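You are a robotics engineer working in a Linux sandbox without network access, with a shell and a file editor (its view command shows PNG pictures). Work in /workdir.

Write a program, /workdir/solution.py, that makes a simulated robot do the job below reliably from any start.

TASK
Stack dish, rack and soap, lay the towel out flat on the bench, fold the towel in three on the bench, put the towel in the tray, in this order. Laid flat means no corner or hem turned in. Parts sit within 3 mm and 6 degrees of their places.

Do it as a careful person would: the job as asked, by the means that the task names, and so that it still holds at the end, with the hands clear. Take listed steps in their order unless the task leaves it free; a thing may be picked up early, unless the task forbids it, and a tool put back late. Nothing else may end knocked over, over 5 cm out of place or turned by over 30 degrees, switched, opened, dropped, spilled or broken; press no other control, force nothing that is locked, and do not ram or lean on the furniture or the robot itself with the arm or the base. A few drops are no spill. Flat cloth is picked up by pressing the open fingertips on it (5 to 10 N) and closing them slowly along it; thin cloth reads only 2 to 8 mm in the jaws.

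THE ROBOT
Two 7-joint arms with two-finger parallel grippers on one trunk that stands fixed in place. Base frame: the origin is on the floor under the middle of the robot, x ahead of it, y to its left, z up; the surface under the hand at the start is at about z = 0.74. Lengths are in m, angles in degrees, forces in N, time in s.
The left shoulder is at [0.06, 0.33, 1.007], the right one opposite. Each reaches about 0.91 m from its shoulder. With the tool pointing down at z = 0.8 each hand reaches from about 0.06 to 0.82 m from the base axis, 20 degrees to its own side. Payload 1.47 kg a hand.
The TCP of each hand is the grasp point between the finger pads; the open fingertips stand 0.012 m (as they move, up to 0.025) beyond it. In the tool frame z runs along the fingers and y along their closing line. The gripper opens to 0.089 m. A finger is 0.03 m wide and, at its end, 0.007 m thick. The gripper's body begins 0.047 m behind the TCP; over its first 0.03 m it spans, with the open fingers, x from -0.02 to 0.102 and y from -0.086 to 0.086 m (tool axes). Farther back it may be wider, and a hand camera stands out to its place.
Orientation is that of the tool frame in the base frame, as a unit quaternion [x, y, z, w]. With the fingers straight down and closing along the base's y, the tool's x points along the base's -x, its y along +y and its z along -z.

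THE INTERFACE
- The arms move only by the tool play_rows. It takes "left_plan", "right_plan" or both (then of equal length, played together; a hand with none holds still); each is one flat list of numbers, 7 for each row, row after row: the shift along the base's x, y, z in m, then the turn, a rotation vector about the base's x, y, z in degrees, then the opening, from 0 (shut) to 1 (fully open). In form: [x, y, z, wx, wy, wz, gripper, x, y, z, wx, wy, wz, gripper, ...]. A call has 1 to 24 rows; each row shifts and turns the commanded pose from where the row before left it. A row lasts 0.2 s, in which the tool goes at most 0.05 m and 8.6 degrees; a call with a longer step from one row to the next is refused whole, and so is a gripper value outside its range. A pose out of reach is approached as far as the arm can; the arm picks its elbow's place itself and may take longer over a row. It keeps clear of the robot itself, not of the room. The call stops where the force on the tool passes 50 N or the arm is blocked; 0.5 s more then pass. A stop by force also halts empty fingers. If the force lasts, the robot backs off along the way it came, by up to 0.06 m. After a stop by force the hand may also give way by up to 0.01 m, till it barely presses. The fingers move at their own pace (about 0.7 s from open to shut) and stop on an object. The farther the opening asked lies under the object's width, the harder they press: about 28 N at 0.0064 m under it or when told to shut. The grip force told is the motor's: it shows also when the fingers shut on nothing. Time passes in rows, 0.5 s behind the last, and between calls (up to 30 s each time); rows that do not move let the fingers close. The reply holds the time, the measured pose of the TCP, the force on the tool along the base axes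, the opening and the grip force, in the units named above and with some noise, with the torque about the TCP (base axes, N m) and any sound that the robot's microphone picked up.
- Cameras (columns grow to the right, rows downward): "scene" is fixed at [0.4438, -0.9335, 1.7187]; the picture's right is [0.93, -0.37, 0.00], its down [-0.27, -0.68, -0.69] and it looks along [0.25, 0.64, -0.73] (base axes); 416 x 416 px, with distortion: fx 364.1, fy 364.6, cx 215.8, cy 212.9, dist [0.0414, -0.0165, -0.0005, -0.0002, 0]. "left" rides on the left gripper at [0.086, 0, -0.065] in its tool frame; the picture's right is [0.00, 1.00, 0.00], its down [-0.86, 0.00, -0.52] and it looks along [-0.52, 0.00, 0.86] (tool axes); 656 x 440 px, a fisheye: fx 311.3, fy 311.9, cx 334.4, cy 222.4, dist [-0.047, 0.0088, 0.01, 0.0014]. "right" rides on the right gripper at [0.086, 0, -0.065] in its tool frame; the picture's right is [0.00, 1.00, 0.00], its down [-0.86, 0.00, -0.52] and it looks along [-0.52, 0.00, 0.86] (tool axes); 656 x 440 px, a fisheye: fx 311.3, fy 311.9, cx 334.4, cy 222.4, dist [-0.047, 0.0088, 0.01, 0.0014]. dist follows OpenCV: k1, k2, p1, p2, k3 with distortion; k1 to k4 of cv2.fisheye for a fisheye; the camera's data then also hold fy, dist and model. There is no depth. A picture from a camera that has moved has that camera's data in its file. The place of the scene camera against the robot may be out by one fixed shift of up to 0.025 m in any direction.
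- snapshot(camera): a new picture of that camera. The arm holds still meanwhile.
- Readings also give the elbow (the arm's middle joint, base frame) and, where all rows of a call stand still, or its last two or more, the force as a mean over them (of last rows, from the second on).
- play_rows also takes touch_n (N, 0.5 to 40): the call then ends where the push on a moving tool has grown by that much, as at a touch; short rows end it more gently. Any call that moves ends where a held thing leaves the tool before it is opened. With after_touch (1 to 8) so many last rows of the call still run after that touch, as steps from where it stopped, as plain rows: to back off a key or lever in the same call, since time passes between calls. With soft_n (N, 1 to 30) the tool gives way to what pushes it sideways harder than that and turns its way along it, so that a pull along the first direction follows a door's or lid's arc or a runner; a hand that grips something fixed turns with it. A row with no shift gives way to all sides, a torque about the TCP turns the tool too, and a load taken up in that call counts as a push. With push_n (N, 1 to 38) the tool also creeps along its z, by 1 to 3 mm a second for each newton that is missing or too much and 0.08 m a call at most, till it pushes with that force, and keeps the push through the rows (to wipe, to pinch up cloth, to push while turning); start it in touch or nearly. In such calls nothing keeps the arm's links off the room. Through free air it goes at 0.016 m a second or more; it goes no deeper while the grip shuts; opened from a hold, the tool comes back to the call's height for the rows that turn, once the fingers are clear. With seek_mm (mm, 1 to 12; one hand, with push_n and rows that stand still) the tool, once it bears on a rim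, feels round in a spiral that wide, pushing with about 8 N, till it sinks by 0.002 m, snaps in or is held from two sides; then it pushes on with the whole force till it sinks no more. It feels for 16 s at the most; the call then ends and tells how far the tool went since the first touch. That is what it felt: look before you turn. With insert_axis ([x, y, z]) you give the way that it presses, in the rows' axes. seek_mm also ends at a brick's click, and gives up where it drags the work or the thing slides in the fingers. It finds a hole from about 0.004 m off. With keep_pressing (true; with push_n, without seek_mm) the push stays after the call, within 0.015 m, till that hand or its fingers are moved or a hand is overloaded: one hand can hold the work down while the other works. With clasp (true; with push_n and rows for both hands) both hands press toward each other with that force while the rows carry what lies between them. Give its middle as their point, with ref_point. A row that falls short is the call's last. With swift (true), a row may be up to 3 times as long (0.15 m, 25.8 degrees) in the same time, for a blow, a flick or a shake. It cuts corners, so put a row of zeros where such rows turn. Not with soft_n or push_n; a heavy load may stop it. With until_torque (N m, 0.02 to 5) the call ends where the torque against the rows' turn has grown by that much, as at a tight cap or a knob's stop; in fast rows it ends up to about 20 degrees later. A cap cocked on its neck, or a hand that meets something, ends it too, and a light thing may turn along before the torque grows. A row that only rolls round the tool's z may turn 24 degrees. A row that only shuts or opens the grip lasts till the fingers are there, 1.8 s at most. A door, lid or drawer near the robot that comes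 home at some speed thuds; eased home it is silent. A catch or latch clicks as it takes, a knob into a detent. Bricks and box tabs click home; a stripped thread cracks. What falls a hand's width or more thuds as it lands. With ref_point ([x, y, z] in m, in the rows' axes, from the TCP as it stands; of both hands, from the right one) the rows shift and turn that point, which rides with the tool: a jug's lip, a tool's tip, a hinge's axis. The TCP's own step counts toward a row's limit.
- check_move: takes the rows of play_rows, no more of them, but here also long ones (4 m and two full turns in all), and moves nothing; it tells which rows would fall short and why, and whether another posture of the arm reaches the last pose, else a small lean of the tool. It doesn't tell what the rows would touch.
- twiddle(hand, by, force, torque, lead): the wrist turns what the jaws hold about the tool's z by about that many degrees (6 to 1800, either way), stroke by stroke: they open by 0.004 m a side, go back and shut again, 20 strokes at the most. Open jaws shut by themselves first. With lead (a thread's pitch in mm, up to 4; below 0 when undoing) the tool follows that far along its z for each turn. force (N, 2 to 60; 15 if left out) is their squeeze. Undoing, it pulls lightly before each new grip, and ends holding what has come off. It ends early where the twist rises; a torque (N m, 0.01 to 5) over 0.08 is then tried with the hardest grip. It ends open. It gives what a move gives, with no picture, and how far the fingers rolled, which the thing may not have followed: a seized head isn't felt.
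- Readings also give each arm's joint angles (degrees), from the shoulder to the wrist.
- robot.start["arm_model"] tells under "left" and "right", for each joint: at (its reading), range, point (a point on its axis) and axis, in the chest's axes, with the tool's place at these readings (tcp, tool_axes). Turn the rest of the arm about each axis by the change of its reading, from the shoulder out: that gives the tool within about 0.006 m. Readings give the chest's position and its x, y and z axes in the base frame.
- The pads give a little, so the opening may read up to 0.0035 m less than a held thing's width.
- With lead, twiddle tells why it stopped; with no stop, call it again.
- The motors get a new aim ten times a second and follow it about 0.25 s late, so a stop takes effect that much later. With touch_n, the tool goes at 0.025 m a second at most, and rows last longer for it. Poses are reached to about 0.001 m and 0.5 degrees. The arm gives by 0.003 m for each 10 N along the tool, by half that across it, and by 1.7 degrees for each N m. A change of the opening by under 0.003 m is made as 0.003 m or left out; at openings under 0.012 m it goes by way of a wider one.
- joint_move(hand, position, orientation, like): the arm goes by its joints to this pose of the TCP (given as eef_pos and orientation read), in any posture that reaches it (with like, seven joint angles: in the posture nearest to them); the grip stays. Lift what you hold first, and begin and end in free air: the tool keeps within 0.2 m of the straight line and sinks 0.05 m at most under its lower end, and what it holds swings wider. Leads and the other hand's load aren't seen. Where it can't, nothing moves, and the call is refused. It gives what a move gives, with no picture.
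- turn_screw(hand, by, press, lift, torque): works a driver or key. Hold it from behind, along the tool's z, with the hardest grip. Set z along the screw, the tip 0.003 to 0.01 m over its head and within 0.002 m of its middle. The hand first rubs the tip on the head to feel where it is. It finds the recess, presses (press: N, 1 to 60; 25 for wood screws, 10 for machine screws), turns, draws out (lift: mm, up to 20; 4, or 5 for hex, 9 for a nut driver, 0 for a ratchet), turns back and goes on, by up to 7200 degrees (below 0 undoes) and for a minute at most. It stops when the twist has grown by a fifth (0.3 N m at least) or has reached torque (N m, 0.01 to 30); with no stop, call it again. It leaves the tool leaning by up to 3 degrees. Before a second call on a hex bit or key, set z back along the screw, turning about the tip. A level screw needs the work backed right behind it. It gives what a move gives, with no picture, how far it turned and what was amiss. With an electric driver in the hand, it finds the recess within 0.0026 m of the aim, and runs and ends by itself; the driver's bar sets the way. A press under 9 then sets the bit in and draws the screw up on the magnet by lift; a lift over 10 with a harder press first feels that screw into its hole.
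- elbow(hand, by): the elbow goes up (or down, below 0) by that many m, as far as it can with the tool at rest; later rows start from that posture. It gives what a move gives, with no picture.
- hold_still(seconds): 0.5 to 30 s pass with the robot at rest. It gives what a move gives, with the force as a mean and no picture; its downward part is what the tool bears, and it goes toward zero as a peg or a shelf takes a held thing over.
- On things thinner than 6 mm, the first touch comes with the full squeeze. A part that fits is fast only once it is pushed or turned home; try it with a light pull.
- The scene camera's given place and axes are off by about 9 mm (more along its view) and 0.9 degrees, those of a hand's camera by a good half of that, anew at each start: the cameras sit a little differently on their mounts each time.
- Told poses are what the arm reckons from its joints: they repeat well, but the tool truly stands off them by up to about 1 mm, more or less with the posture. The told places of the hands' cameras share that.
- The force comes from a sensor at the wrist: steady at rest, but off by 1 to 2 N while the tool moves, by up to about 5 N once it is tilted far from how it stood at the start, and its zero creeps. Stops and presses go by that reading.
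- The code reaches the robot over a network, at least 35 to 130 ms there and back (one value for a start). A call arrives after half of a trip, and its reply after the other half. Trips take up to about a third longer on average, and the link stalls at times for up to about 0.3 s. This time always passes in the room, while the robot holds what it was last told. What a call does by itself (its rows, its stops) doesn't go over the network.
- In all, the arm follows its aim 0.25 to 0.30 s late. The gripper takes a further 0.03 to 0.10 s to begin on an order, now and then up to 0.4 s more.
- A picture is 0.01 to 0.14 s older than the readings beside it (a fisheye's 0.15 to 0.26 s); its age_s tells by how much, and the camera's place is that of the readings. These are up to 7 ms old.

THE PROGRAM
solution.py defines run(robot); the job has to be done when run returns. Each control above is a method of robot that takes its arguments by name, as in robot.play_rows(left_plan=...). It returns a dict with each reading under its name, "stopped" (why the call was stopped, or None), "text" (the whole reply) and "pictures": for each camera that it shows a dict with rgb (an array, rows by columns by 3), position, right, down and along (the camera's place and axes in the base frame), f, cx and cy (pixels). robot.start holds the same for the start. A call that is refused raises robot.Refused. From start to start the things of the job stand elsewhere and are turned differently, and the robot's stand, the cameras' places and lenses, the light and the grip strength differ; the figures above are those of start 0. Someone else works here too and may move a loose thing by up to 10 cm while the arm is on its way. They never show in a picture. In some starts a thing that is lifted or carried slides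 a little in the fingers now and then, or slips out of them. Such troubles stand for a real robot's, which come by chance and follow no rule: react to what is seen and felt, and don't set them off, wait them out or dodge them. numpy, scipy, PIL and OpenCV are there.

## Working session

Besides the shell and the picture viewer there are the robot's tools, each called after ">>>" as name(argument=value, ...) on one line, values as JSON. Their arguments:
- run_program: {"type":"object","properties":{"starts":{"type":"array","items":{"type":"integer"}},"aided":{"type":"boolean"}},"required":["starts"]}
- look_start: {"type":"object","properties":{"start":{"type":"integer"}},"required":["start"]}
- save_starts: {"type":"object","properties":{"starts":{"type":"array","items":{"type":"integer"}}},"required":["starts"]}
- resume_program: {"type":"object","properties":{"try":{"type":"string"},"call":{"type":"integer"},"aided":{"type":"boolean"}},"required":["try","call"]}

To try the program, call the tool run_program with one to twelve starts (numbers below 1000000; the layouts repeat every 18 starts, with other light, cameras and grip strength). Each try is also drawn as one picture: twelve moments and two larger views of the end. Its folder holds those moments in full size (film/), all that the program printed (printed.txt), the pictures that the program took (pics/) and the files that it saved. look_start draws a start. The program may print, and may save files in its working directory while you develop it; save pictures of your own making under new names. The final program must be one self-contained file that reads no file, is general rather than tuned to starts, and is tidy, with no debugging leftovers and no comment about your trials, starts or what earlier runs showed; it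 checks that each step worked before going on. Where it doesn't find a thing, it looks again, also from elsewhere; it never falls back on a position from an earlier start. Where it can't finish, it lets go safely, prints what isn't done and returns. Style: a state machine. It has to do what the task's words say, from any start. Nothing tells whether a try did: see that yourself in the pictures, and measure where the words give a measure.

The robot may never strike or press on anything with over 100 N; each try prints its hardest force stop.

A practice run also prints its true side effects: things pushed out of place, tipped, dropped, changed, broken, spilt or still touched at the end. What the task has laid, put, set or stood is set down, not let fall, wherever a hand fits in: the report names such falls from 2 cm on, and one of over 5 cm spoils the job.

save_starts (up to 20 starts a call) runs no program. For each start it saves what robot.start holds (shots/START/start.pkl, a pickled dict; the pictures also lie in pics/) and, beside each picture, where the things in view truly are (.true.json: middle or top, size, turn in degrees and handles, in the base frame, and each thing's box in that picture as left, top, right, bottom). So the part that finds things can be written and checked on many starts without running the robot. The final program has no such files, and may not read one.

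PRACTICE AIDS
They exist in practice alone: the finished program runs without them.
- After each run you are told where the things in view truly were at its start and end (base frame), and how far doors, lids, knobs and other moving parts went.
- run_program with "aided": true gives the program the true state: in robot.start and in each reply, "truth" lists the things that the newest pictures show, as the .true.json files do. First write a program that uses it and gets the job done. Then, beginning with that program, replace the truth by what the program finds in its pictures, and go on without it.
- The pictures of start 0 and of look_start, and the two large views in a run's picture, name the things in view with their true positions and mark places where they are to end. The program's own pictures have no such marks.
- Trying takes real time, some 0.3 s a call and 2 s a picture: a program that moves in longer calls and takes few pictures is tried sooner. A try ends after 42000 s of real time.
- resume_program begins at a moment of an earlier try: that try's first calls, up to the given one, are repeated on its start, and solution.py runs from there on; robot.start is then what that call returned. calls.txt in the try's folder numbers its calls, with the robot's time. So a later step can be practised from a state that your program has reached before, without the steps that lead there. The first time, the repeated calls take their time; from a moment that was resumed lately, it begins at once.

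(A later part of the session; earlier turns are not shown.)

View /workdir/pics/m_left0.png

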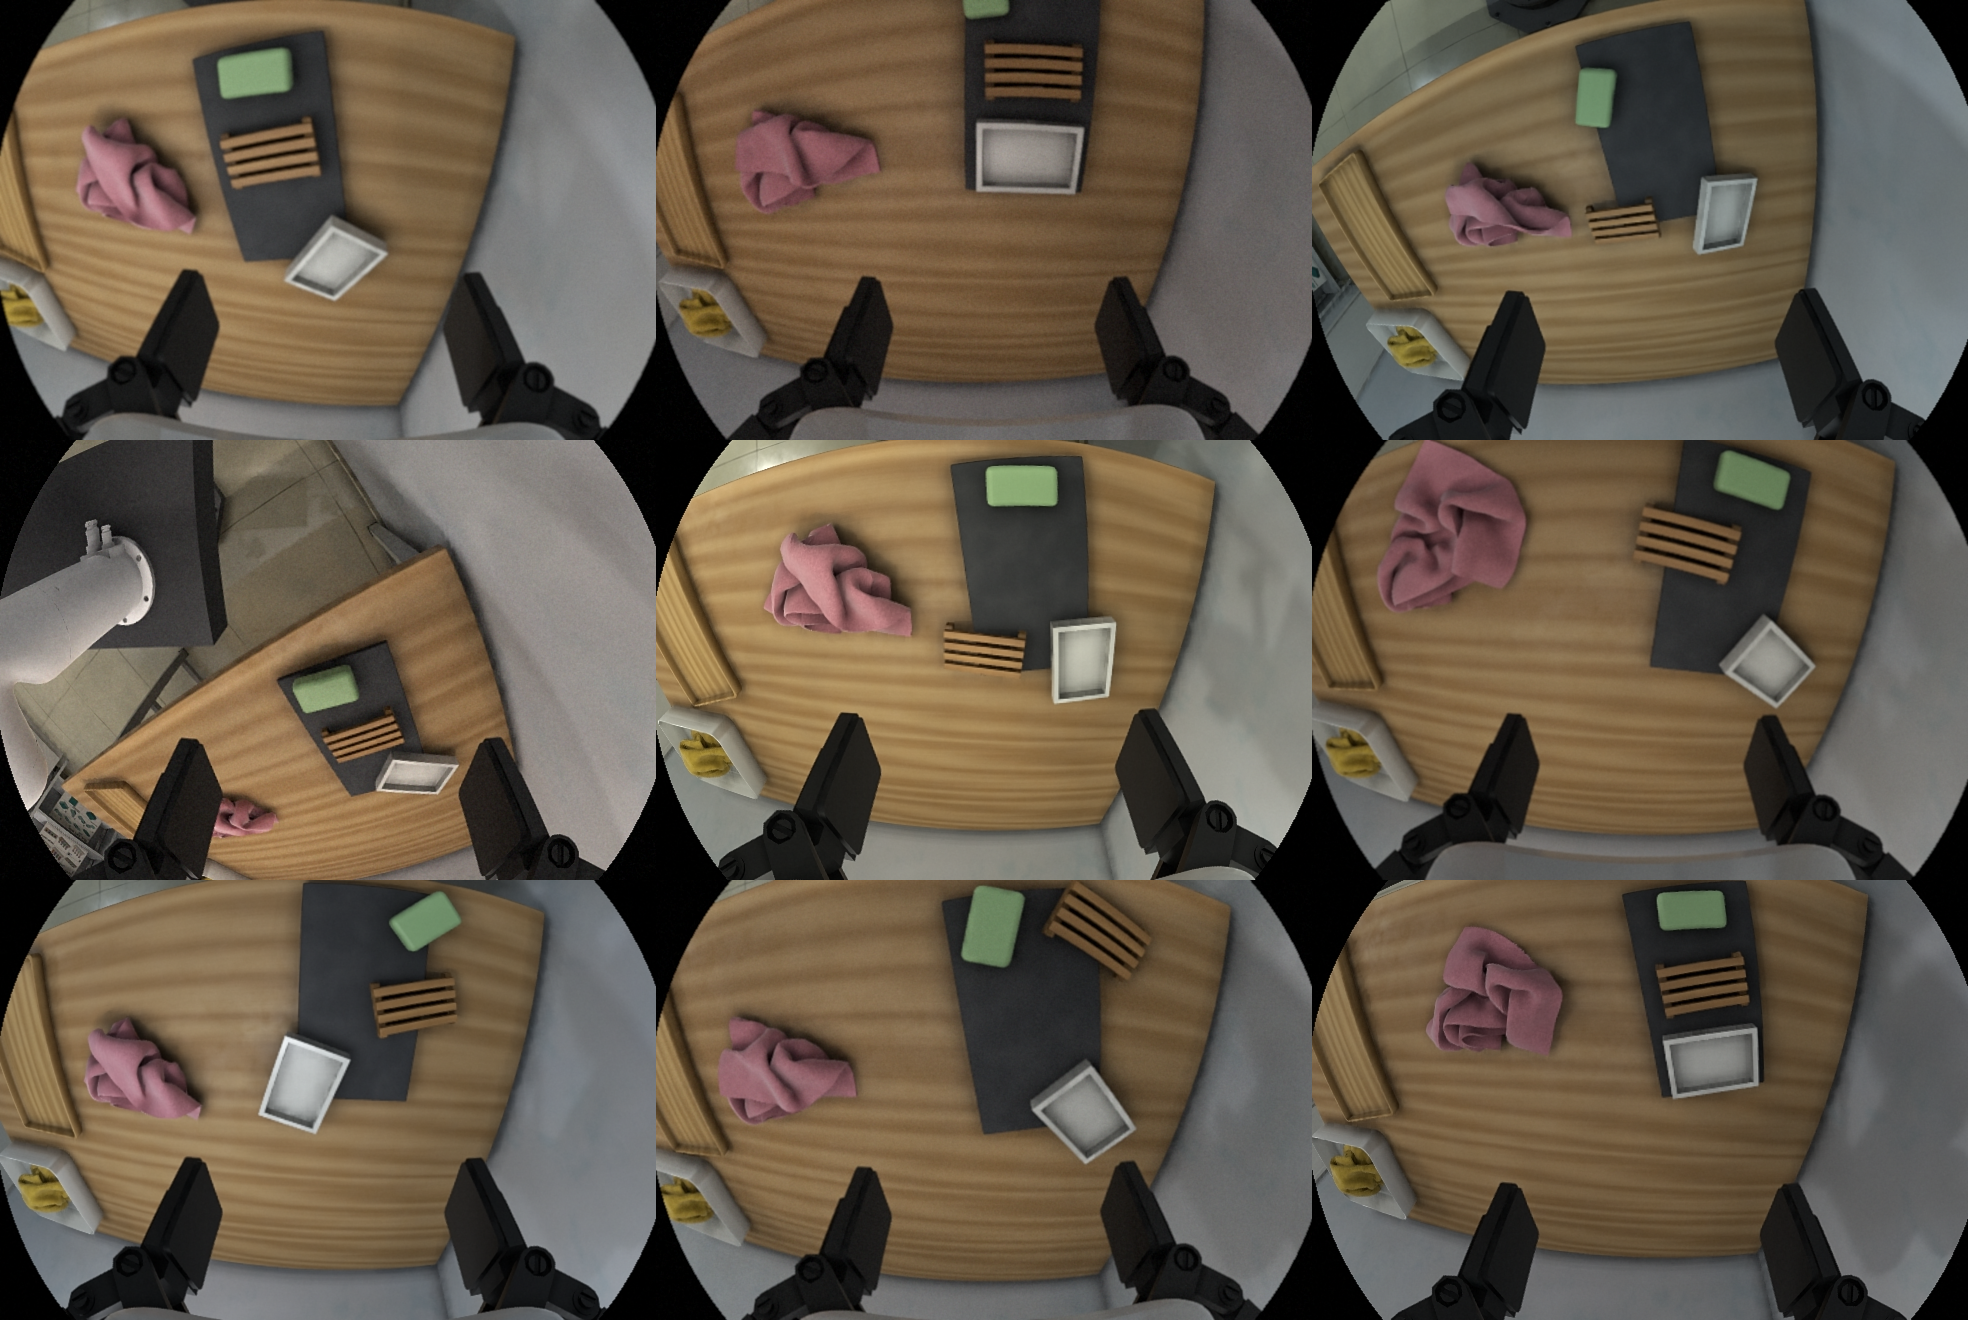

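```bash
cd /workdir; python3 -c "
import json,pickle
for i in range(18):
    T={}
    for c in ('scene','left','right'):
        for t in json.load(open(f'shots/{i}/pics/000_{c}.true.json'))['things']: T[t['name']]=t
    print(i,T['towel']['own_corners'], T['tray inside'] if 'tray inside' in T else None)
d=pickle.load(open(f'shots/5/start.pkl','rb'))
print(d['pictures']['left']['f'],d['pictures']['left']['dist'])
"
```

```text
0 [[0.499, -0.046, 0.743], [0.585, 0.03, 0.743], [0.617, 0.137, 0.743], [0.449, 0.002, 0.772]] {'name': 'tray inside', 'top': [0.519, -0.361, 0.745], 'size': [0.2, 0.35], 'yaw': -104.0}
1 [[0.491, -0.057, 0.743], [0.532, 0.046, 0.743], [0.497, 0.182, 0.743], [0.455, -0.027, 0.8]] {'name': 'tray inside', 'top': [0.487, -0.32, 0.745], 'size': [0.2, 0.35], 'yaw': -95.0}
2 [[0.577, 0.049, 0.743], [0.642, 0.133, 0.743], [0.635, 0.26, 0.743], [0.564, 0.068, 0.788]] {'name': 'tray inside', 'top': [0.637, -0.241, 0.745], 'size': [0.2, 0.35], 'yaw': -76.0}
3 [[0.591, 0.295, 0.743], [0.626, 0.394, 0.743], [0.591, 0.499, 0.743], [0.537, 0.304, 0.786]] {'name': 'tray inside', 'top': [0.718, 0.084, 0.745], 'size': [0.2, 0.35], 'yaw': -71.0}
4 [[0.434, -0.144, 0.743], [0.516, -0.063, 0.743], [0.536, 0.065, 0.743], [0.388, -0.096, 0.771]] {'name': 'tray inside', 'top': [0.481, -0.457, 0.745], 'size': [0.2, 0.35], 'yaw': -79.0}
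5 [[0.384, -0.185, 0.743], [0.444, -0.097, 0.743], [0.434, 0.01, 0.746], [0.219, -0.088, 0.743]] {'name': 'tray inside', 'top': [0.415, -0.415, 0.745], 'size': [0.2, 0.35], 'yaw': -87.0}
6 [[0.484, -0.221, 0.743], [0.57, -0.147, 0.743], [0.599, -0.031, 0.743], [0.438, -0.18, 0.777]] {'name': 'tray inside', 'top': [0.452, -0.421, 0.745], 'size': [0.2, 0.35], 'yaw': -95.0}
7 [[0.526, -0.189, 0.743], [0.572, -0.091, 0.743], [0.552, 0.028, 0.743], [0.51, -0.167, 0.802]] {'name': 'tray inside', 'top': [0.482, -0.408, 0.745], 'size': [0.2, 0.35], 'yaw': -89.0}
8 [[0.403, -0.127, 0.743], [0.475, -0.049, 0.744], [0.493, 0.046, 0.743], [0.294, -0.061, 0.743]] {'name': 'tray inside', 'top': [0.418, -0.43, 0.745], 'size': [0.2, 0.35], 'yaw': -83.0}
9 [[0.549, -0.098, 0.743], [0.607, -0.011, 0.743], [0.591, 0.107, 0.743], [0.545, -0.061, 0.799]] {'name': 'tray inside', 'top': [0.53, -0.371, 0.745], 'size': [0.2, 0.35], 'yaw': -103.0}
10 [[0.48, -0.036, 0.743], [0.553, 0.04, 0.744], [0.564, 0.17, 0.743], [0.463, -0.019, 0.793]] {'name': 'tray inside', 'top': [0.523, -0.447, 0.745], 'size': [0.2, 0.35], 'yaw': -95.0}
11 [[0.504, -0.202, 0.743], [0.58, -0.119, 0.744], [0.596, -0.016, 0.743], [0.459, -0.161, 0.78]] {'name': 'tray inside', 'top': [0.535, -0.367, 0.745], 'size': [0.2, 0.35], 'yaw': -94.0}
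12 [[0.418, -0.109, 0.743], [0.492, -0.032, 0.744], [0.506, 0.105, 0.743], [0.411, -0.082, 0.798]] {'name': 'tray inside', 'top': [0.452, -0.358, 0.745], 'size': [0.2, 0.35], 'yaw': -103.0}
13 [[0.547, -0.051, 0.743], [0.617, 0.029, 0.744], [0.614, 0.137, 0.743], [0.525, -0.043, 0.791]] {'name': 'tray inside', 'top': [0.596, -0.314, 0.745], 'size': [0.2, 0.35], 'yaw': -89.0}
14 [[0.553, -0.131, 0.743], [0.63, -0.045, 0.743], [0.64, 0.073, 0.743], [0.526, -0.098, 0.783]] {'name': 'tray inside', 'top': [0.551, -0.361, 0.745], 'size': [0.2, 0.35], 'yaw': -80.0}
15 [[0.429, -0.155, 0.743], [0.51, -0.088, 0.743], [0.531, 0.025, 0.743], [0.418, -0.137, 0.796]] {'name': 'tray inside', 'top': [0.443, -0.53, 0.745], 'size': [0.2, 0.35], 'yaw': -103.0}
16 [[0.46, -0.077, 0.743], [0.519, 0.008, 0.743], [0.506, 0.13, 0.743], [0.421, -0.049, 0.786]] {'name': 'tray inside', 'top': [0.475, -0.307, 0.745], 'size': [0.2, 0.35], 'yaw': -99.0}
17 [[0.483, -0.135, 0.743], [0.53, -0.038, 0.743], [0.51, 0.083, 0.743], [0.44, -0.132, 0.776]] {'name': 'tray inside', 'top': [0.552, -0.337, 0.745], 'size': [0.2, 0.35], 'yaw': -89.0}
311.3 [-0.047   0.0088  0.01    0.0014]
```

```bash
mkdir -p /workdir/dev && cd /workdir && cat > dev/base.py <<'EOF'
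import time, pickle
import numpy as np, cv2
from scipy.spatial.transform import Rotation as Rot

def down(yaw=0.0, pitch=0.0):
    """tool down; yaw about base z; pitch>0 swings the fingers forward (away from camera side)"""
    R0 = np.diag([-1.0, 1.0, -1.0])
    return Rot.from_euler('z', yaw, degrees=True).as_matrix() @ Rot.from_euler('y', -pitch, degrees=True).as_matrix() @ R0

class Bot:
    def __init__(s, robot):
        s.r = robot; s.last = robot.start; s.log = []
        s.grip = {h: min(1.0, robot.start[h+'_opening']/0.0888) if robot.start[h+'_finger_force'] < 5 else 0.0 for h in ('left','right')}
    def pos(s,h): return np.array(s.last[h+'_eef_pos'],float)
    def rot(s,h): return Rot.from_quat(s.last[h+'_orientation']).as_matrix()
    def play(s, **kw):
        t=time.time()
        s.last = s.r.play_rows(**kw)
        if s.last['stopped']: print('STOP', s.last['stopped'])
        return s.last
    def move(s, goals, step=0.04, turn=7.5, **kw):
        """goals: hand -> (pos, R, grip)"""
        d={}; n=1
        for h,(p,R,g) in goals.items():
            dp = np.zeros(3) if p is None else np.array(p)-s.pos(h)
            w = np.zeros(3) if R is None else Rot.from_matrix(R@s.rot(h).T).as_rotvec(degrees=True)
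            if g is not None: s.grip[h]=g
            d[h]=(dp,w); n=max(n,int(np.ceil(np.linalg.norm(dp)/step)),int(np.ceil(np.linalg.norm(w)/turn)))
        left=n
        while left>0:
            k=min(24,left); left-=k
            a={h+'_plan':[float(v) for v in np.tile(np.r_[dp/n,w/n,s.grip[h]],k)] for h,(dp,w) in d.items()}
            s.play(**a,**kw)
            if s.last['stopped']: break
        return s.last
    def snap(s,cam):
        r=s.r.snapshot(camera=cam); 
        s.log.append({k:v for k,v in r.items()})
        return r
    def save(s,name='log.pkl'):
        pickle.dump(s.log,open(name,'wb'))
EOF
cat dev/base.py > solution.py; cat >> solution.py <<'EOF'
def run(robot):
    b=Bot(robot)
    T={t['name']:t for t in robot.start['truth']}
    print(robot.start['truth'])
    t0=time.time()
    for name in ('slatted soap rack','white soap dish','green soap'):
        t=T[name]; c=np.array(t['centre'])
        yaw=(t['yaw']+90+90)%180-90
        R=down(yaw,-31)
        cam=c+[0,0,0.16]
        p=cam-R@np.array([0.086,0,-0.065])
        r=b.move({'left':(p,R,1)})
        print(r['text'], list(r.keys()), list(r['pictures'].keys()), time.time()-t0)
        r=b.snap('left'); print(r['text'], list(r.keys()), time.time()-t0)
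    t=T['slatted soap rack']; c=np.array(t['centre'])
    yaw=(t['yaw']+90+90)%180-90
    b.move({'left':(c+[-0.04,0,0.045],down(yaw,25),1)}); b.snap('left')
    b.move({'left':(c+[0,0,0.08],down(yaw,0),1)}); b.snap('left')
    b.move({'left':(c+[0,0,0.06],down(yaw+90,0),1)}); b.snap('left')
    b.move({'left':(c+[0,0,0.25],down(0,0),1)})
    c=np.array(T['towel']['centre'])
    R=down(0,-31)
    b.move({'left':(c+[0,0,0.28]-R@np.array([0.086,0,-0.065]),R,1),'right':([0.4,-0.35,1.05],down(),1)}); b.snap('left')
    k=np.array(T['towel']['own_corners'][2]); 
    d=c-k; d[2]=0; d/=np.linalg.norm(d)
    g=k+0.025*d
    yaw=(np.degrees(np.arctan2(d[1],d[0]))+90)%180-90
    R=down(yaw)
    b.move({'left':([g[0],g[1],0.80],R,0.5)}); b.snap('left')
    r=b.move({'left':([g[0],g[1],0.74],R,0.5)},touch_n=3); print(r['text'])
    plan=[]
    for o in np.linspace(0.5,0,8): plan+=[0,0,0,0,0,0,float(o)]
    r=b.play(left_plan=plan,push_n=7); print(r['text']); b.grip['left']=0
    b.snap('left')
    r=b.move({'left':([g[0],g[1],0.85],R,0)}); print(r['text'], time.time()-t0)
    b.snap('left')
    r=b.move({'left':([0.5,0.05,1.28],R,0)}); print(r['text'], time.time()-t0)
    r=b.snap('scene'); print(r['truth'])
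    r=b.move({'right':([0.5,-0.3,1.0],down(90,59),1)}); print(r['text'], time.time()-t0)
    r=b.snap('right'); print(r['truth'])
    b.save()
EOF
```

```text
(no output)
```

>>> run_program(starts=[0], aided=true)

```text
start 0: the program ran to its end; ended at 25 s after 26 calls; force stops 0; side effects: none; picture: runs/002_start0/film.png
truly, at the start (base frame, m): white soap dish middle [0.648, 0.344, 0.762], turned 146.0 degrees; slatted soap rack middle [0.499, 0.274, 0.762], turned -81.0 degrees; green soap middle [0.407, 0.263, 0.765], turned -87.0 degrees; towel middle [0.526, 0.056, 0.764], its own corners [[0.499, -0.046, 0.743], [0.585, 0.03, 0.743], [0.617, 0.137, 0.743], [0.449, 0.002, 0.772]], 21% lying open; bench top [0.699, -0.065, 0.74], turned -94.0 degrees; tray inside top [0.519, -0.361, 0.745], turned -104.0 degrees; small black work board middle [0.511, 0.275, 0.746], turned -83.0 degrees; tray middle [0.519, -0.361, 0.754], turned -104.0 degrees
truly, at the end (base frame, m): white soap dish middle [0.648, 0.344, 0.762], turned 146.0 degrees; slatted soap rack middle [0.499, 0.274, 0.762], turned -81.0 degrees; green soap middle [0.407, 0.263, 0.765], turned -87.0 degrees; towel middle [0.526, 0.056, 0.764], its own corners [[0.499, -0.046, 0.743], [0.585, 0.03, 0.743], [0.617, 0.137, 0.743], [0.449, 0.002, 0.772]], 21% lying open; bench top [0.699, -0.065, 0.74], turned -94.0 degrees; tray inside top [0.519, -0.361, 0.745], turned -104.0 degrees; small black work board middle [0.511, 0.275, 0.746], turned -83.0 degrees; tray middle [0.519, -0.361, 0.754], turned -104.0 degrees
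': -104.0}, {'name': 'small black work board', 'centre': [0.511, 0.275, 0.746], 'size': [0.15, 0.28, 0.013], 'yaw': -83.0, 'tilt': 0, 'foot_top_z': [0.74, 0.753]}, {'name': 'tray', 'centre': [0.519, -0.361, 0.754], 'size': [0.215, 0.365, 0.028], 'yaw': -104.0, 'tilt': 0, 'foot_top_z': [0.74, 0.768]}]
clock: 25.0
left_eef_pos: [0.5537, 0.0896, 0.9175]
left_orientation: [-0.055, 0.98, 0.003, -0.191]
left_contact_force: [0.0, 0.1, -0.1]
left_wrist_torque: [-0.02, 0.01, -0.01]
left_opening: 0.0
left_finger_force: 20.8
left_joint angles: [-121.1, -86.5, 66.3, 68.4, 92.1, 135.1, 175.4]
left_elbow: [0.251, 0.1051, 1.046]
right_eef_pos: [0.4568, -0.3193, 1.0217]
right_orientation: [-0.386, 0.87, 0.217, 0.217]
right_contact_force: [-0.2, 0.4, -0.3]
right_wrist_torque: [-0.03, -0.03, -0.03]
right_opening: 0.0888
right_finger_force: 0.1
right_joint angles: [102.1, -115.6, -45.6, 129.8, -69.1, 105.9, -175.3]
right_elbow: [0.1551, -0.596, 0.913]
right hand out of reach, approached as far as the arm can: row 9 (row 9: joint 2, 7 at its end (1 is at the shoulder); short by 0.009 m and 8.0 degrees)
right joints allow a turn about the tool's z of: [360.0, 0.0]
chest position: [-0.0001, -0.0001, 1.0071]
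chest axes: [[1.0, 0.0001, 0.0], [-0.0001, 1.0, 0.0], [0.0, 0.0, 1.0]] 49.01480531692505
[{'name': 'white soap dish', 'centre': [0.648, 0.344, 0.762], 'size': [0.12, 0.084, 0.02], 'yaw': 146.0, 'tilt': 10, 'foot_top_z': [0.74, 0.785]}, {'name': 'slatted soap rack', 'centre': [0.499, 0.274, 0.762], 'size': [0.104, 0.068, 0.018], 'yaw': -81.0, 'tilt': 0, 'foot_top_z': [0.753, 0.771]}, {'name': 'green soap', 'centre': [0.407, 0.263, 0.765], 'size': [0.076, 0.046, 0.024], 'yaw': -87.0, 'tilt': 0, 'foot_top_z': [0.753, 0.777]}, {'name': 'towel', 'centre': [0.526, 0.056, 0.764], 'corners': [[0.435, 0.028, 0.776], [0.536, -0.074, 0.75], [0.617, 0.137, 0.743], [0.579, 0.161, 0.772]], 'top_z': 0.798, 'own_corners': [[0.499, -0.046, 0.743], [0.585, 0.03, 0.743], [0.617, 0.137, 0.743], [0.449, 0.002, 0.772]], 'lies_open': 0.21}, {'name': 'bench', 'top': [0.699, -0.065, 0.74], 'size': [1.2, 0.8], 'yaw': -94.0}, {'name': 'tray inside', 'top': [0.519, -0.361, 0.745], 'size': [0.2, 0.35], 'yaw': -104.0}, {'name': 'small black work board', 'centre': [0.511, 0.275, 0.746], 'size': [0.15, 0.28, 0.013], 'yaw': -83.0, 'tilt': 0, 'foot_top_z': [0.74, 0.753]}, {'name': 'tray', 'centre': [0.519, -0.361, 0.754], 'size': [0.215, 0.365, 0.028], 'yaw': -104.0, 'tilt': 0, 'foot_top_z': [0.74, 0.768]}]
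```

```bash
cd /workdir; ls -R runs/002_start0; cat runs/002_start0/calls.txt | cut -c1-200; cut -c1-260 runs/002_start0/printed.txt | grep -v -E "chest|right_(elb|joint|fing|open|wrist|cont|orie|eef)"
```

```text
runs/002_start0:
calls.txt
film
film.png
log.pkl
pics
printed.txt
solution.py

runs/002_start0/film:
00_0s.png
01_6s.png
02_6s.png
03_11s.png
04_11s.png
05_17s.png
06_17s.png
07_22s.png
08_22s.png
09_22s.png
10_22s.png
11_25s.png

runs/002_start0/pics:
000_left.json
000_left.png
000_right.json
000_right.png
000_scene.json
000_scene.png
002_left.json
002_left.png
004_left.json
004_left.png
007_left.json
007_left.png
009_left.json
009_left.png
011_left.json
011_left.png
014_left.json
014_left.png
017_left.json
017_left.png
020_left.json
020_left.png
023_left.json
023_left.png
025_left.json
025_left.png
028_scene.json
028_scene.png
030_right.json
030_right.png
1 2.1 s play_rows
2 2.2 s snapshot
3 3.6 s play_rows
4 3.7 s snapshot
5 5.5 s play_rows
6 5.6 s snapshot
7 7.8 s play_rows
8 8.0 s snapshot
9 9.5 s play_rows
10 9.7 s snapshot
11 11.4 s play_rows
12 11.6 s snapshot
13 13.4 s play_rows
14 15.3 s play_rows
15 15.4 s snapshot
16 16.8 s play_rows
17 16.9 s snapshot
18 18.0 s play_rows
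19 20.4 s play_rows
20 20.5 s snapshot
21 21.4 s play_rows
22 21.5 s snapshot
23 22.3 s play_rows
24 22.4 s snapshot
25 25.0 s play_rows
26 25.1 s snapshot
[{'name': 'white soap dish', 'centre': [0.648, 0.344, 0.762], 'size': [0.12, 0.084, 0.02], 'yaw': 146.0, 'tilt': 10, 'foot_top_z': [0.74, 0.785]}, {'name': 'slatted soap rack', 'centre': [0.499, 0.274, 0.762], 'size': [0.104, 0.068, 0.018], 'yaw': -81.0, 'tilt
clock: 2.1
left_eef_pos: [0.5387, 0.2806, 0.8218]
left_orientation: [-0.073, 0.961, -0.019, -0.267]
left_contact_force: [0.1, 0.0, 0.4]
left_wrist_torque: [-0.01, 0.0, -0.03]
left_opening: 0.0888
left_finger_force: 0.1
left_joint angles: [-140.8, -49.2, 129.5, 87.1, 34.7, 93.9, 169.6]
left_elbow: [0.275, 0.2079, 1.1731]
left joints allow a turn about the tool's z of: [360.0, -20.0]
taken ['stopped', 'text', 'taken', 'truth', 'pictures'] 3.700288772583008
clock: 3.6
left_eef_pos: [0.6001, 0.3264, 0.8222]
left_orientation: [-0.262, 0.928, -0.071, -0.256]
left_contact_force: [0.0, 0.3, -0.2]
left_wrist_torque: [-0.04, 0.02, -0.01]
left_opening: 0.0888
left_finger_force: 0.0
left_joint angles: [-147.4, -82.3, 90.0, 67.8, 80.4, 123.6, 175.3]
left_elbow: [0.3331, 0.218, 1.046]
left hand out of reach, approached as far as the arm can: row 4 (row 4: joint 7 at its end (1 is at the shoulder); short by 0.016 m and 5.0 degrees)
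left joints allow a turn about the tool's z of: [360.0, 0.0]
taken ['stopped', 'text', 'taken', 'truth', 'pictures'] 7.045261383056641
clock: 5.5
left_eef_pos: [0.4479, 0.2647, 0.8248]
left_orientation: [-0.025, 0.963, -0.009, -0.27]
left_contact_force: [0.0, -0.2, 0.0]
left_wrist_torque: [0.02, 0.01, -0.04]
left_opening: 0.0888
left_finger_force: 0.0
left_joint angles: [-110.7, -87.3, 83.5, 106.4, 65.8, 120.6, 139.2]
left_elbow: [0.212, 0.075, 1.0268]
left joints allow a turn about the tool's z of: [350.0, -40.0]
taken ['stopped', 'text', 'taken', 'truth', 'pictures'] 11.076812744140625
clock: 18.0
left_eef_pos: [0.5577, 0.0879, 0.9351]
left_orientation: [-0.026, 0.978, 0.002, -0.209]
left_contact_force: [0.0, -0.1, 0.0]
left_wrist_torque: [0.0, 0.01, -0.02]
left_opening: 0.0443
left_finger_force: 0.0
left_joint angles: [-125.4, -83.5, 66.5, 60.7, 93.0, 137.6, 175.2]
left_elbow: [0.266, 0.1231, 1.0611]
left hand out of reach, approached as far as the arm can: row 1 (row 1: joint 7 at its end (1 is at the shoulder); short by 0.02 m and 5.0 degrees)
left joints allow a turn about the tool's z of: [350.0, 0.0]
clock: 20.4
left_eef_pos: [0.5525, 0.088, 0.9218]
left_orientation: [-0.027, 0.978, 0.001, -0.208]
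left_contact_force: [0.0, 0.0, 0.0]
left_mean force: [-0.02, 0.08, -0.04]
left_wrist_torque: [-0.01, 0.01, -0.02]
left_opening: 0.0
left_finger_force: 20.8
left_joint angles: [-123.1, -85.4, 66.7, 64.7, 92.3, 136.9, 173.5]
left_elbow: [0.2589, 0.1131, 1.051]
right_mean force: [-0.07, 0.06, -0.17]
left joints allow a turn about the tool's z of: [350.0, 0.0]
clock: 21.4
left_eef_pos: [0.5559, 0.0913, 0.9145]
left_orientation: [-0.056, 0.98, 0.003, -0.191]
left_contact_force: [-0.1, 0.3, 0.1]
left_wrist_torque: [-0.03, -0.01, 0.0]
left_opening: 0.0
left_finger_force: 20.7
left_joint angles: [-121.4, -86.7, 66.5, 68.3, 92.4, 134.9, 175.5]
left_elbow: [0.2532, 0.1061, 1.0451]
left hand out of reach, approached as far as the arm can: row 1 (row 1: joint 7 at its end (1 is at the shoulder); short by 0.005 m and 3.0 degrees)
left joints allow a turn about the tool's z of: [350.0, 0.0]
clock: 22.3
left_eef_pos: [0.5542, 0.0901, 0.9177]
left_orientation: [-0.055, 0.98, 0.003, -0.19]
left_contact_force: [-0.2, 0.0, -0.2]
left_wrist_torque: [-0.01, 0.0, -0.02]
left_opening: 0.0
left_finger_force: 20.8
left_joint angles: [-121.2, -86.5, 66.3, 68.3, 92.1, 135.1, 175.4]
left_elbow: [0.252, 0.1058, 1.0463]
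left hand out of reach, approached as far as the arm can: row 1 (row 1: joint 7 at its end (1 is at the shoulder); short by 0.034 m and 4.0 degrees)
left joints allow a turn about the tool's z of: [350.0, 0.0]
[{'name': 'white soap dish', 'centre': [0.648, 0.344, 0.762], 'size': [0.12, 0.084, 0.02], 'yaw': 146.0, 'tilt': 10, 'foot_top_z': [0.74, 0.785]}, {'name': 'slatted soap rack', 'centre': [0.499, 0.274, 0.762], 'size': [0.104, 0.068, 0.018], 'yaw': -81.0, 'tilt
clock: 25.0
left_eef_pos: [0.5537, 0.0896, 0.9175]
left_orientation: [-0.055, 0.98, 0.003, -0.191]
left_contact_force: [0.0, 0.1, -0.1]
left_wrist_torque: [-0.02, 0.01, -0.01]
left_opening: 0.0
left_finger_force: 20.8
left_joint angles: [-121.1, -86.5, 66.3, 68.4, 92.1, 135.1, 175.4]
left_elbow: [0.251, 0.1051, 1.046]
right hand out of reach, approached as far as the arm can: row 9 (row 9: joint 2, 7 at its end (1 is at the shoulder); short by 0.009 m and 8.0 degrees)
right joints allow a turn about the tool's z of: [360.0, 0.0]
[{'name': 'white soap dish', 'centre': [0.648, 0.344, 0.762], 'size': [0.12, 0.084, 0.02], 'yaw': 146.0, 'tilt': 10, 'foot_top_z': [0.74, 0.785]}, {'name': 'slatted soap rack', 'centre': [0.499, 0.274, 0.762], 'size': [0.104, 0.068, 0.018], 'yaw': -81.0, 'tilt
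```

View /workdir/runs/002_start0/film.png

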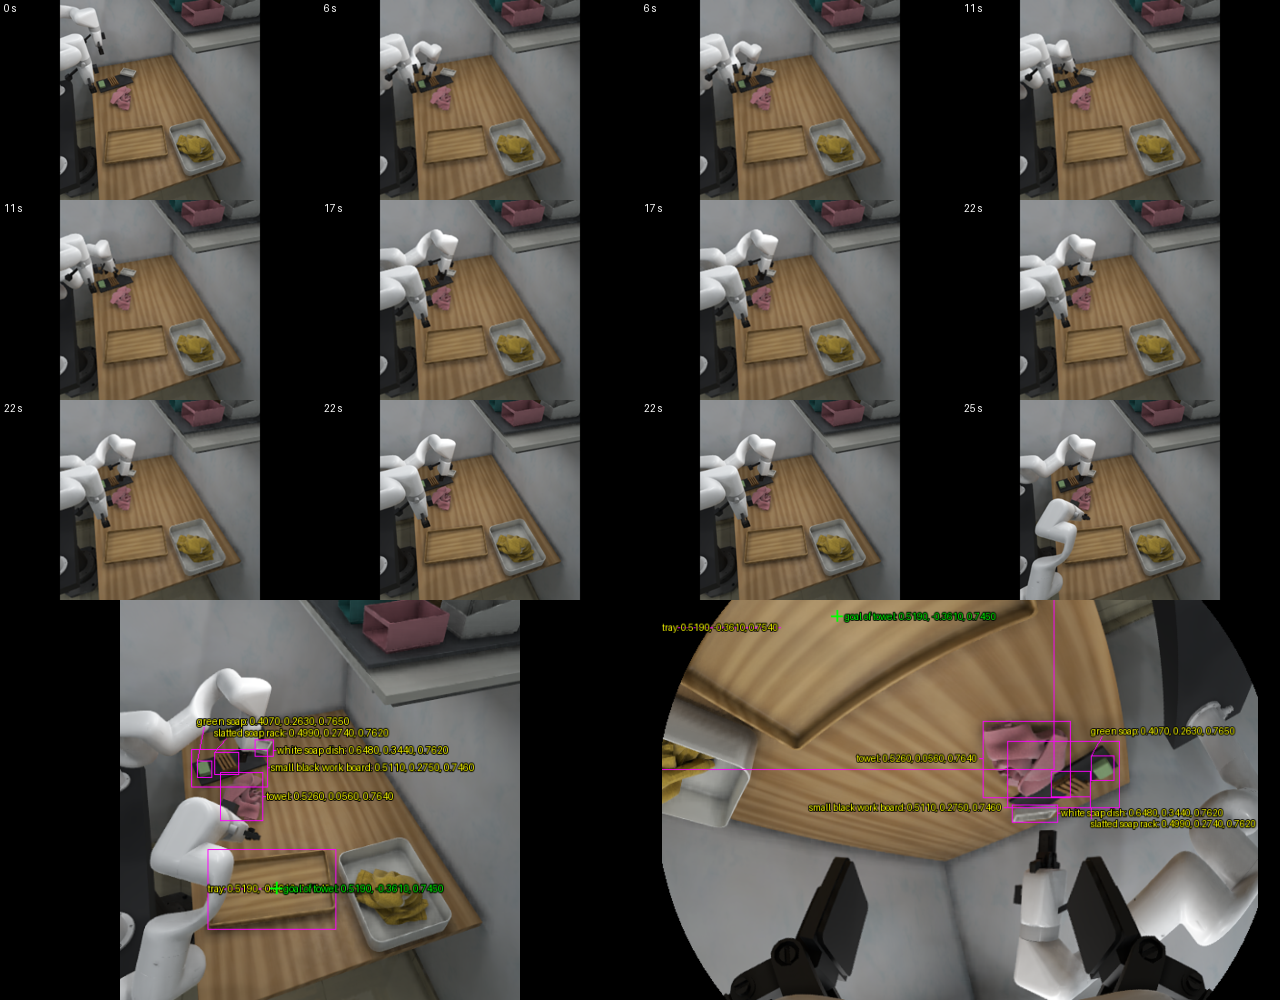

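```bash
cd /workdir; cat > dev/mont.py <<'EOF'
import sys,cv2,numpy as np,os
def mont(files,out,nc=3,scale=1.0,label=True):
    ims=[]
    for f in files:
        im=cv2.imread(f) if isinstance(f,str) else f.copy()
        if scale!=1: im=cv2.resize(im,None,fx=scale,fy=scale,interpolation=cv2.INTER_AREA if scale<1 else cv2.INTER_CUBIC)
        if label and isinstance(f,str): cv2.putText(im,os.path.basename(f)[:-4],(3,14),0,0.5,(0,255,255),1)
        ims.append(im)
    H=max(i.shape[0] for i in ims);W=max(i.shape[1] for i in ims)
    nr=(len(ims)+nc-1)//nc
    M=np.zeros((H*nr,W*min(nc,len(ims)),3),np.uint8)
    for k,i in enumerate(ims): M[k//nc*H:k//nc*H+i.shape[0],k%nc*W:k%nc*W+i.shape[1]]=i
    cv2.imwrite(out,M)
if __name__=='__main__':
    mont(sys.argv[3:],'/workdir/pics/m.png',int(sys.argv[1]),float(sys.argv[2]))
EOF
python3 dev/mont.py 3 1 runs/002_start0/pics/0{02,04,07,09,11,14}_left.png
```

```text
(no output)
```

View /workdir/pics/m.png

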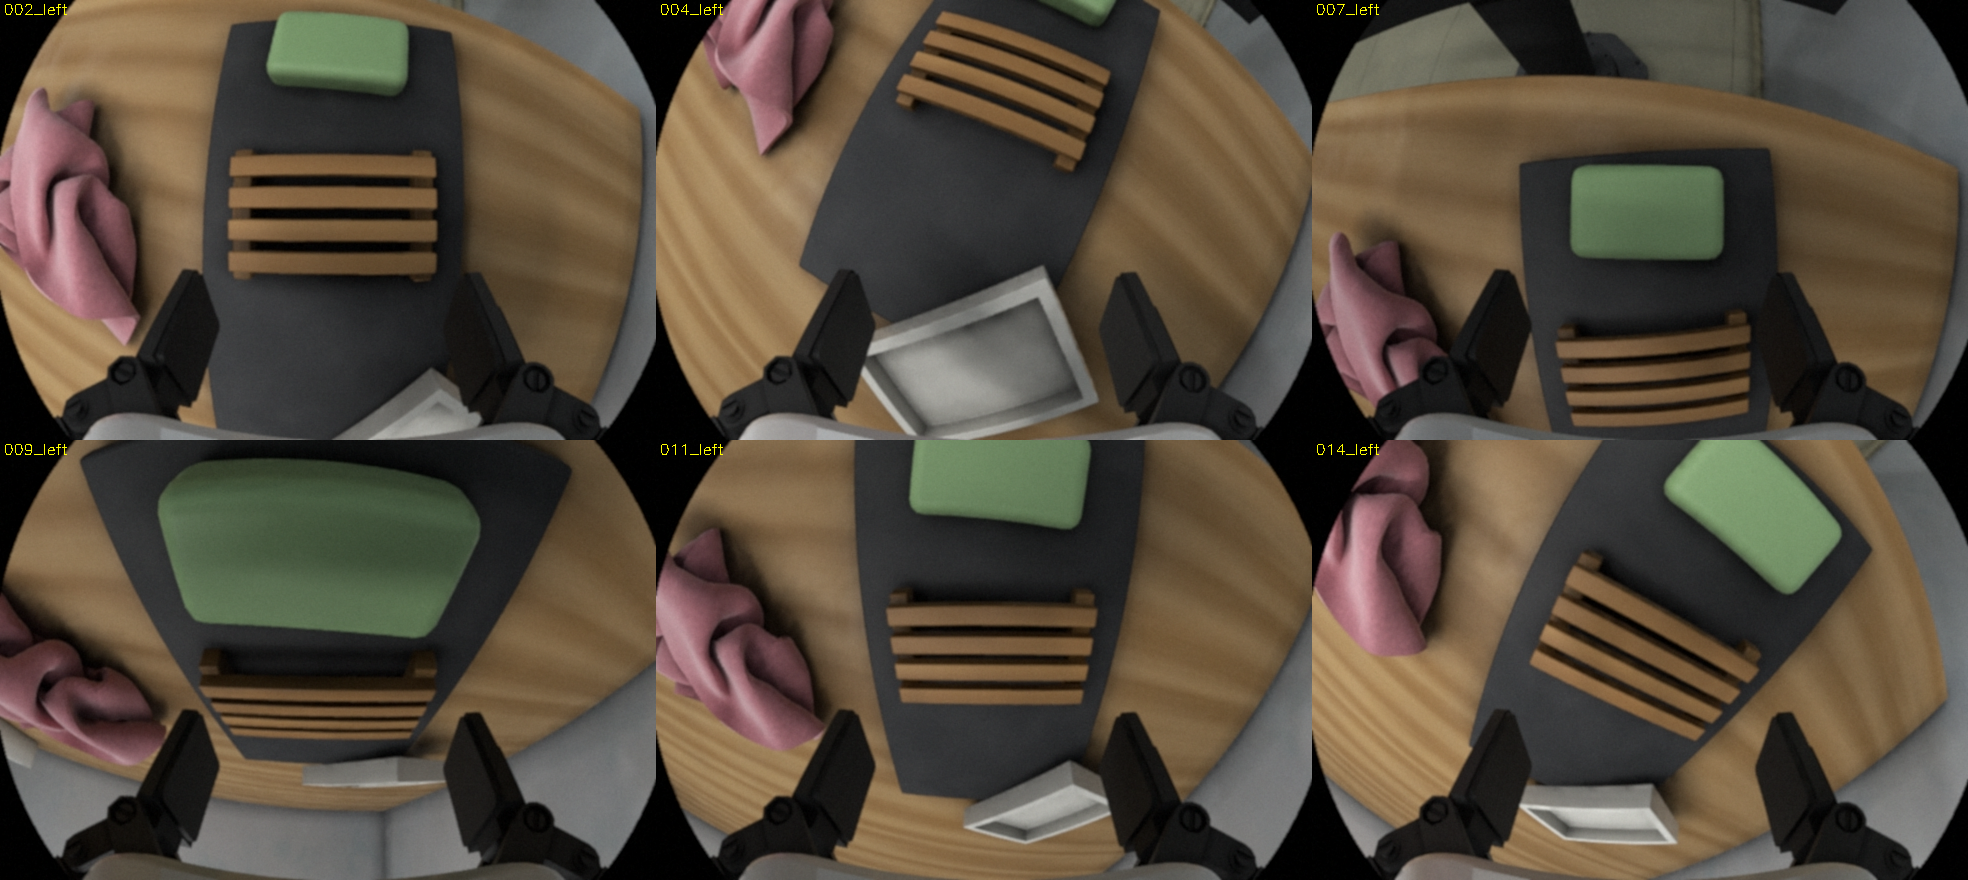

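```bash
cd /workdir; cat >> dev/base.py <<'EOF'

class Kin:
    def __init__(s, m, chest, axes):
        A=np.array(axes,float).T
        s.at=np.array(m['at']); s.lim=np.array(m['range'])
        s.P=np.array(m['point'])@A.T+chest; s.W=np.array(m['axis'])@A.T
        s.W/=np.linalg.norm(s.W,axis=1)[:,None]
        s.tcp=A@np.array(m['tcp'])+chest; s.R=A@np.array(m['tool_axes']).T
    def fk(s,q):
        Rs=Rot.from_rotvec(s.W*np.radians(q-s.at)[:,None]).as_matrix()
        R=np.eye(3); t=np.zeros(3); P=[];W=[]
        for i in range(7):
            P.append(R@s.P[i]+t); W.append(R@s.W[i])
            t=t+R@(s.P[i]-Rs[i]@s.P[i]); R=R@Rs[i]
        return R@s.tcp+t, R@s.R, np.array(P), np.array(W)
    def ik(s,p,R,q0,ref=None,iters=40):
        q=np.array(q0,float)
        for it in range(iters):
            x,X,P,W=s.fk(q)
            e=np.r_[p-x,0.3*Rot.from_matrix(R@X.T).as_rotvec()]
            J=np.vstack([np.cross(W,x-P).T,0.3*W.T])
            Ji=J.T@np.linalg.inv(J@J.T+1e-4*np.eye(6))
            dq=Ji@e
            if ref is not None and it<iters-8:
                d=np.radians(ref-q); d[6]=0
                dq=dq+0.5*(np.eye(7)-Ji@J)@d
            dq*=min(1,0.3/max(1e-9,np.abs(dq).max()))
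            q+=np.degrees(dq)
        return q,np.linalg.norm(e)
EOF
cat > dev/k1.py <<'EOF'
exec(open('/workdir/dev/base.py').read())
np.set_printoptions(precision=3,suppress=True,linewidth=150)
for i in (0,3,5,10):
    d=pickle.load(open(f'/workdir/shots/{i}/start.pkl','rb'))
    print(d['left_joint angles'],d['right_joint angles'],d['left_orientation'],d['right_orientation'],d['chest position'], d['arm_model']['left']['axis'][0],d['arm_model']['left']['axis'][6])
d=pickle.load(open(f'/workdir/shots/0/start.pkl','rb'))
K={h:Kin(d['arm_model'][h],d['chest position'],d['chest axes']) for h in ('left','right')}
print(K['left'].fk(np.array([-140.8, -49.2, 129.5, 87.1, 34.7, 93.9, 169.6]))[:2])
for h,ref in (('left',[0,0,0,90,0,90,0]),('right',[0,0,0,90,0,90,0])):
  for p in ([0.5,0,0.76],[0.5,0.3,0.76],[0.5,-0.3,0.76],[0.75,0,0.76],[0.5,0,1.2],[0.3,0,0.76]):
    q,e=K[h].ik(np.array(p),down(-180),K[h].at*[1,1,1,1,1,1,0],np.array(ref,float))
    print(h,p,q,round(e,4),K[h].fk(q)[2][3])
EOF
python3 dev/k1.py
```

```text
[-40.1, -15.2, 33.9, 121.1, 8.9, 71.8, 170.1] [53.6, -19.4, -15.8, 118.8, -5.3, 80.0, -140.4] [0.0, 1.0, 0.0, 0.001] [0.0, 1.0, 0.0, 0.0] [-0.0001, -0.0001, 1.0071] [0.0, 0.0, -1.0] [-0.001, -0.0002, 1.0]
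[-81.7, -37.0, -5.4, 139.2, -3.3, 77.6, 94.7] [42.6, 3.7, 5.9, 91.6, -0.4, 84.7, -131.4] [-0.001, 1.0, 0.001, 0.0] [0.0, 1.0, 0.0, 0.0] [-0.0, 0.0, 1.007] [0.0, 0.0, -1.0] [-0.0001, -0.0018, 1.0]
[29.3, -16.6, -6.8, 126.3, -2.0, 70.2, -156.5] [65.6, -20.0, -36.0, 116.5, -11.8, 80.1, -146.6] [0.0, 1.0, 0.0, 0.0] [0.0, 1.0, 0.0, 0.0] [-0.0, 0.0001, 1.0071] [0.0, 0.0, -1.0] [0.0004, 0.0002, 1.0]
[-107.3, -23.5, 89.3, 104.2, 24.2, 77.2, 156.3] [56.9, -21.7, -18.9, 118.7, -6.8, 81.9, -139.9] [-0.001, 1.0, 0.0, 0.0] [-0.001, 1.0, 0.001, 0.0] [-0.0001, -0.0002, 1.0069] [0.0, 0.0, -1.0] [0.0, -0.0001, 1.0]
(array([0.539, 0.28 , 0.822]), array([[-0.847, -0.15 , -0.51 ],
       [-0.13 ,  0.989, -0.076],
       [ 0.516,  0.002, -0.857]]))
left [0.5, 0, 0.76] [ 24.095  33.053  13.621 109.194 -11.761  39.079  44.775] 0.0 [0.24  0.236 1.225]
left [0.5, 0.3, 0.76] [  2.038  16.864   1.741 134.999  -1.081  28.139   4.677] 0.0 [0.195 0.323 1.272]
left [0.5, -0.3, 0.76] [54.863 86.454  2.495 11.043 -2.564 80.968 55.337] 0.0391 [0.228 0.087 0.973]
left [0.75, 0, 0.76] [25.457 86.824  1.149 10.353 -1.178 81.286 25.672] 0.0356 [0.326 0.202 0.971]
left [0.5, 0, 1.2] [ 33.134  31.876   9.413  32.627  -5.508 115.731  38.77 ] 0.0 [0.222 0.214 1.229]
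left [0.3, 0, 0.76] [ 27.41   13.778  24.983 141.738 -13.124  26.319  63.582] 0.0 [0.153 0.257 1.28 ]
right [0.5, 0, 0.76] [ 24.144  33.108  13.626 109.111 -11.779  39.111  44.789] 0.0 [ 0.24  -0.236  1.225]
right [0.5, 0.3, 0.76] [54.923 86.507  2.347 10.951 -2.421 80.975 55.316] 0.0394 [ 0.228 -0.087  0.973]
right [0.5, -0.3, 0.76] [  2.075  16.896   1.776 134.958  -1.101  28.147   4.723] 0.0 [ 0.195 -0.324  1.272]
right [0.75, 0, 0.76] [25.303 77.03   1.12  28.379 -1.166 73.361 25.833] 0.0384 [ 0.328 -0.202  1.022]
right [0.5, 0, 1.2] [ 33.326  32.292   9.289  31.878  -5.517 116.055  38.745] 0.0 [ 0.223 -0.213  1.227]
right [0.3, 0, 0.76] [ 27.438  13.83   24.989 141.679 -13.165  26.335  63.604] 0.0 [ 0.153 -0.257  1.28 ]
```

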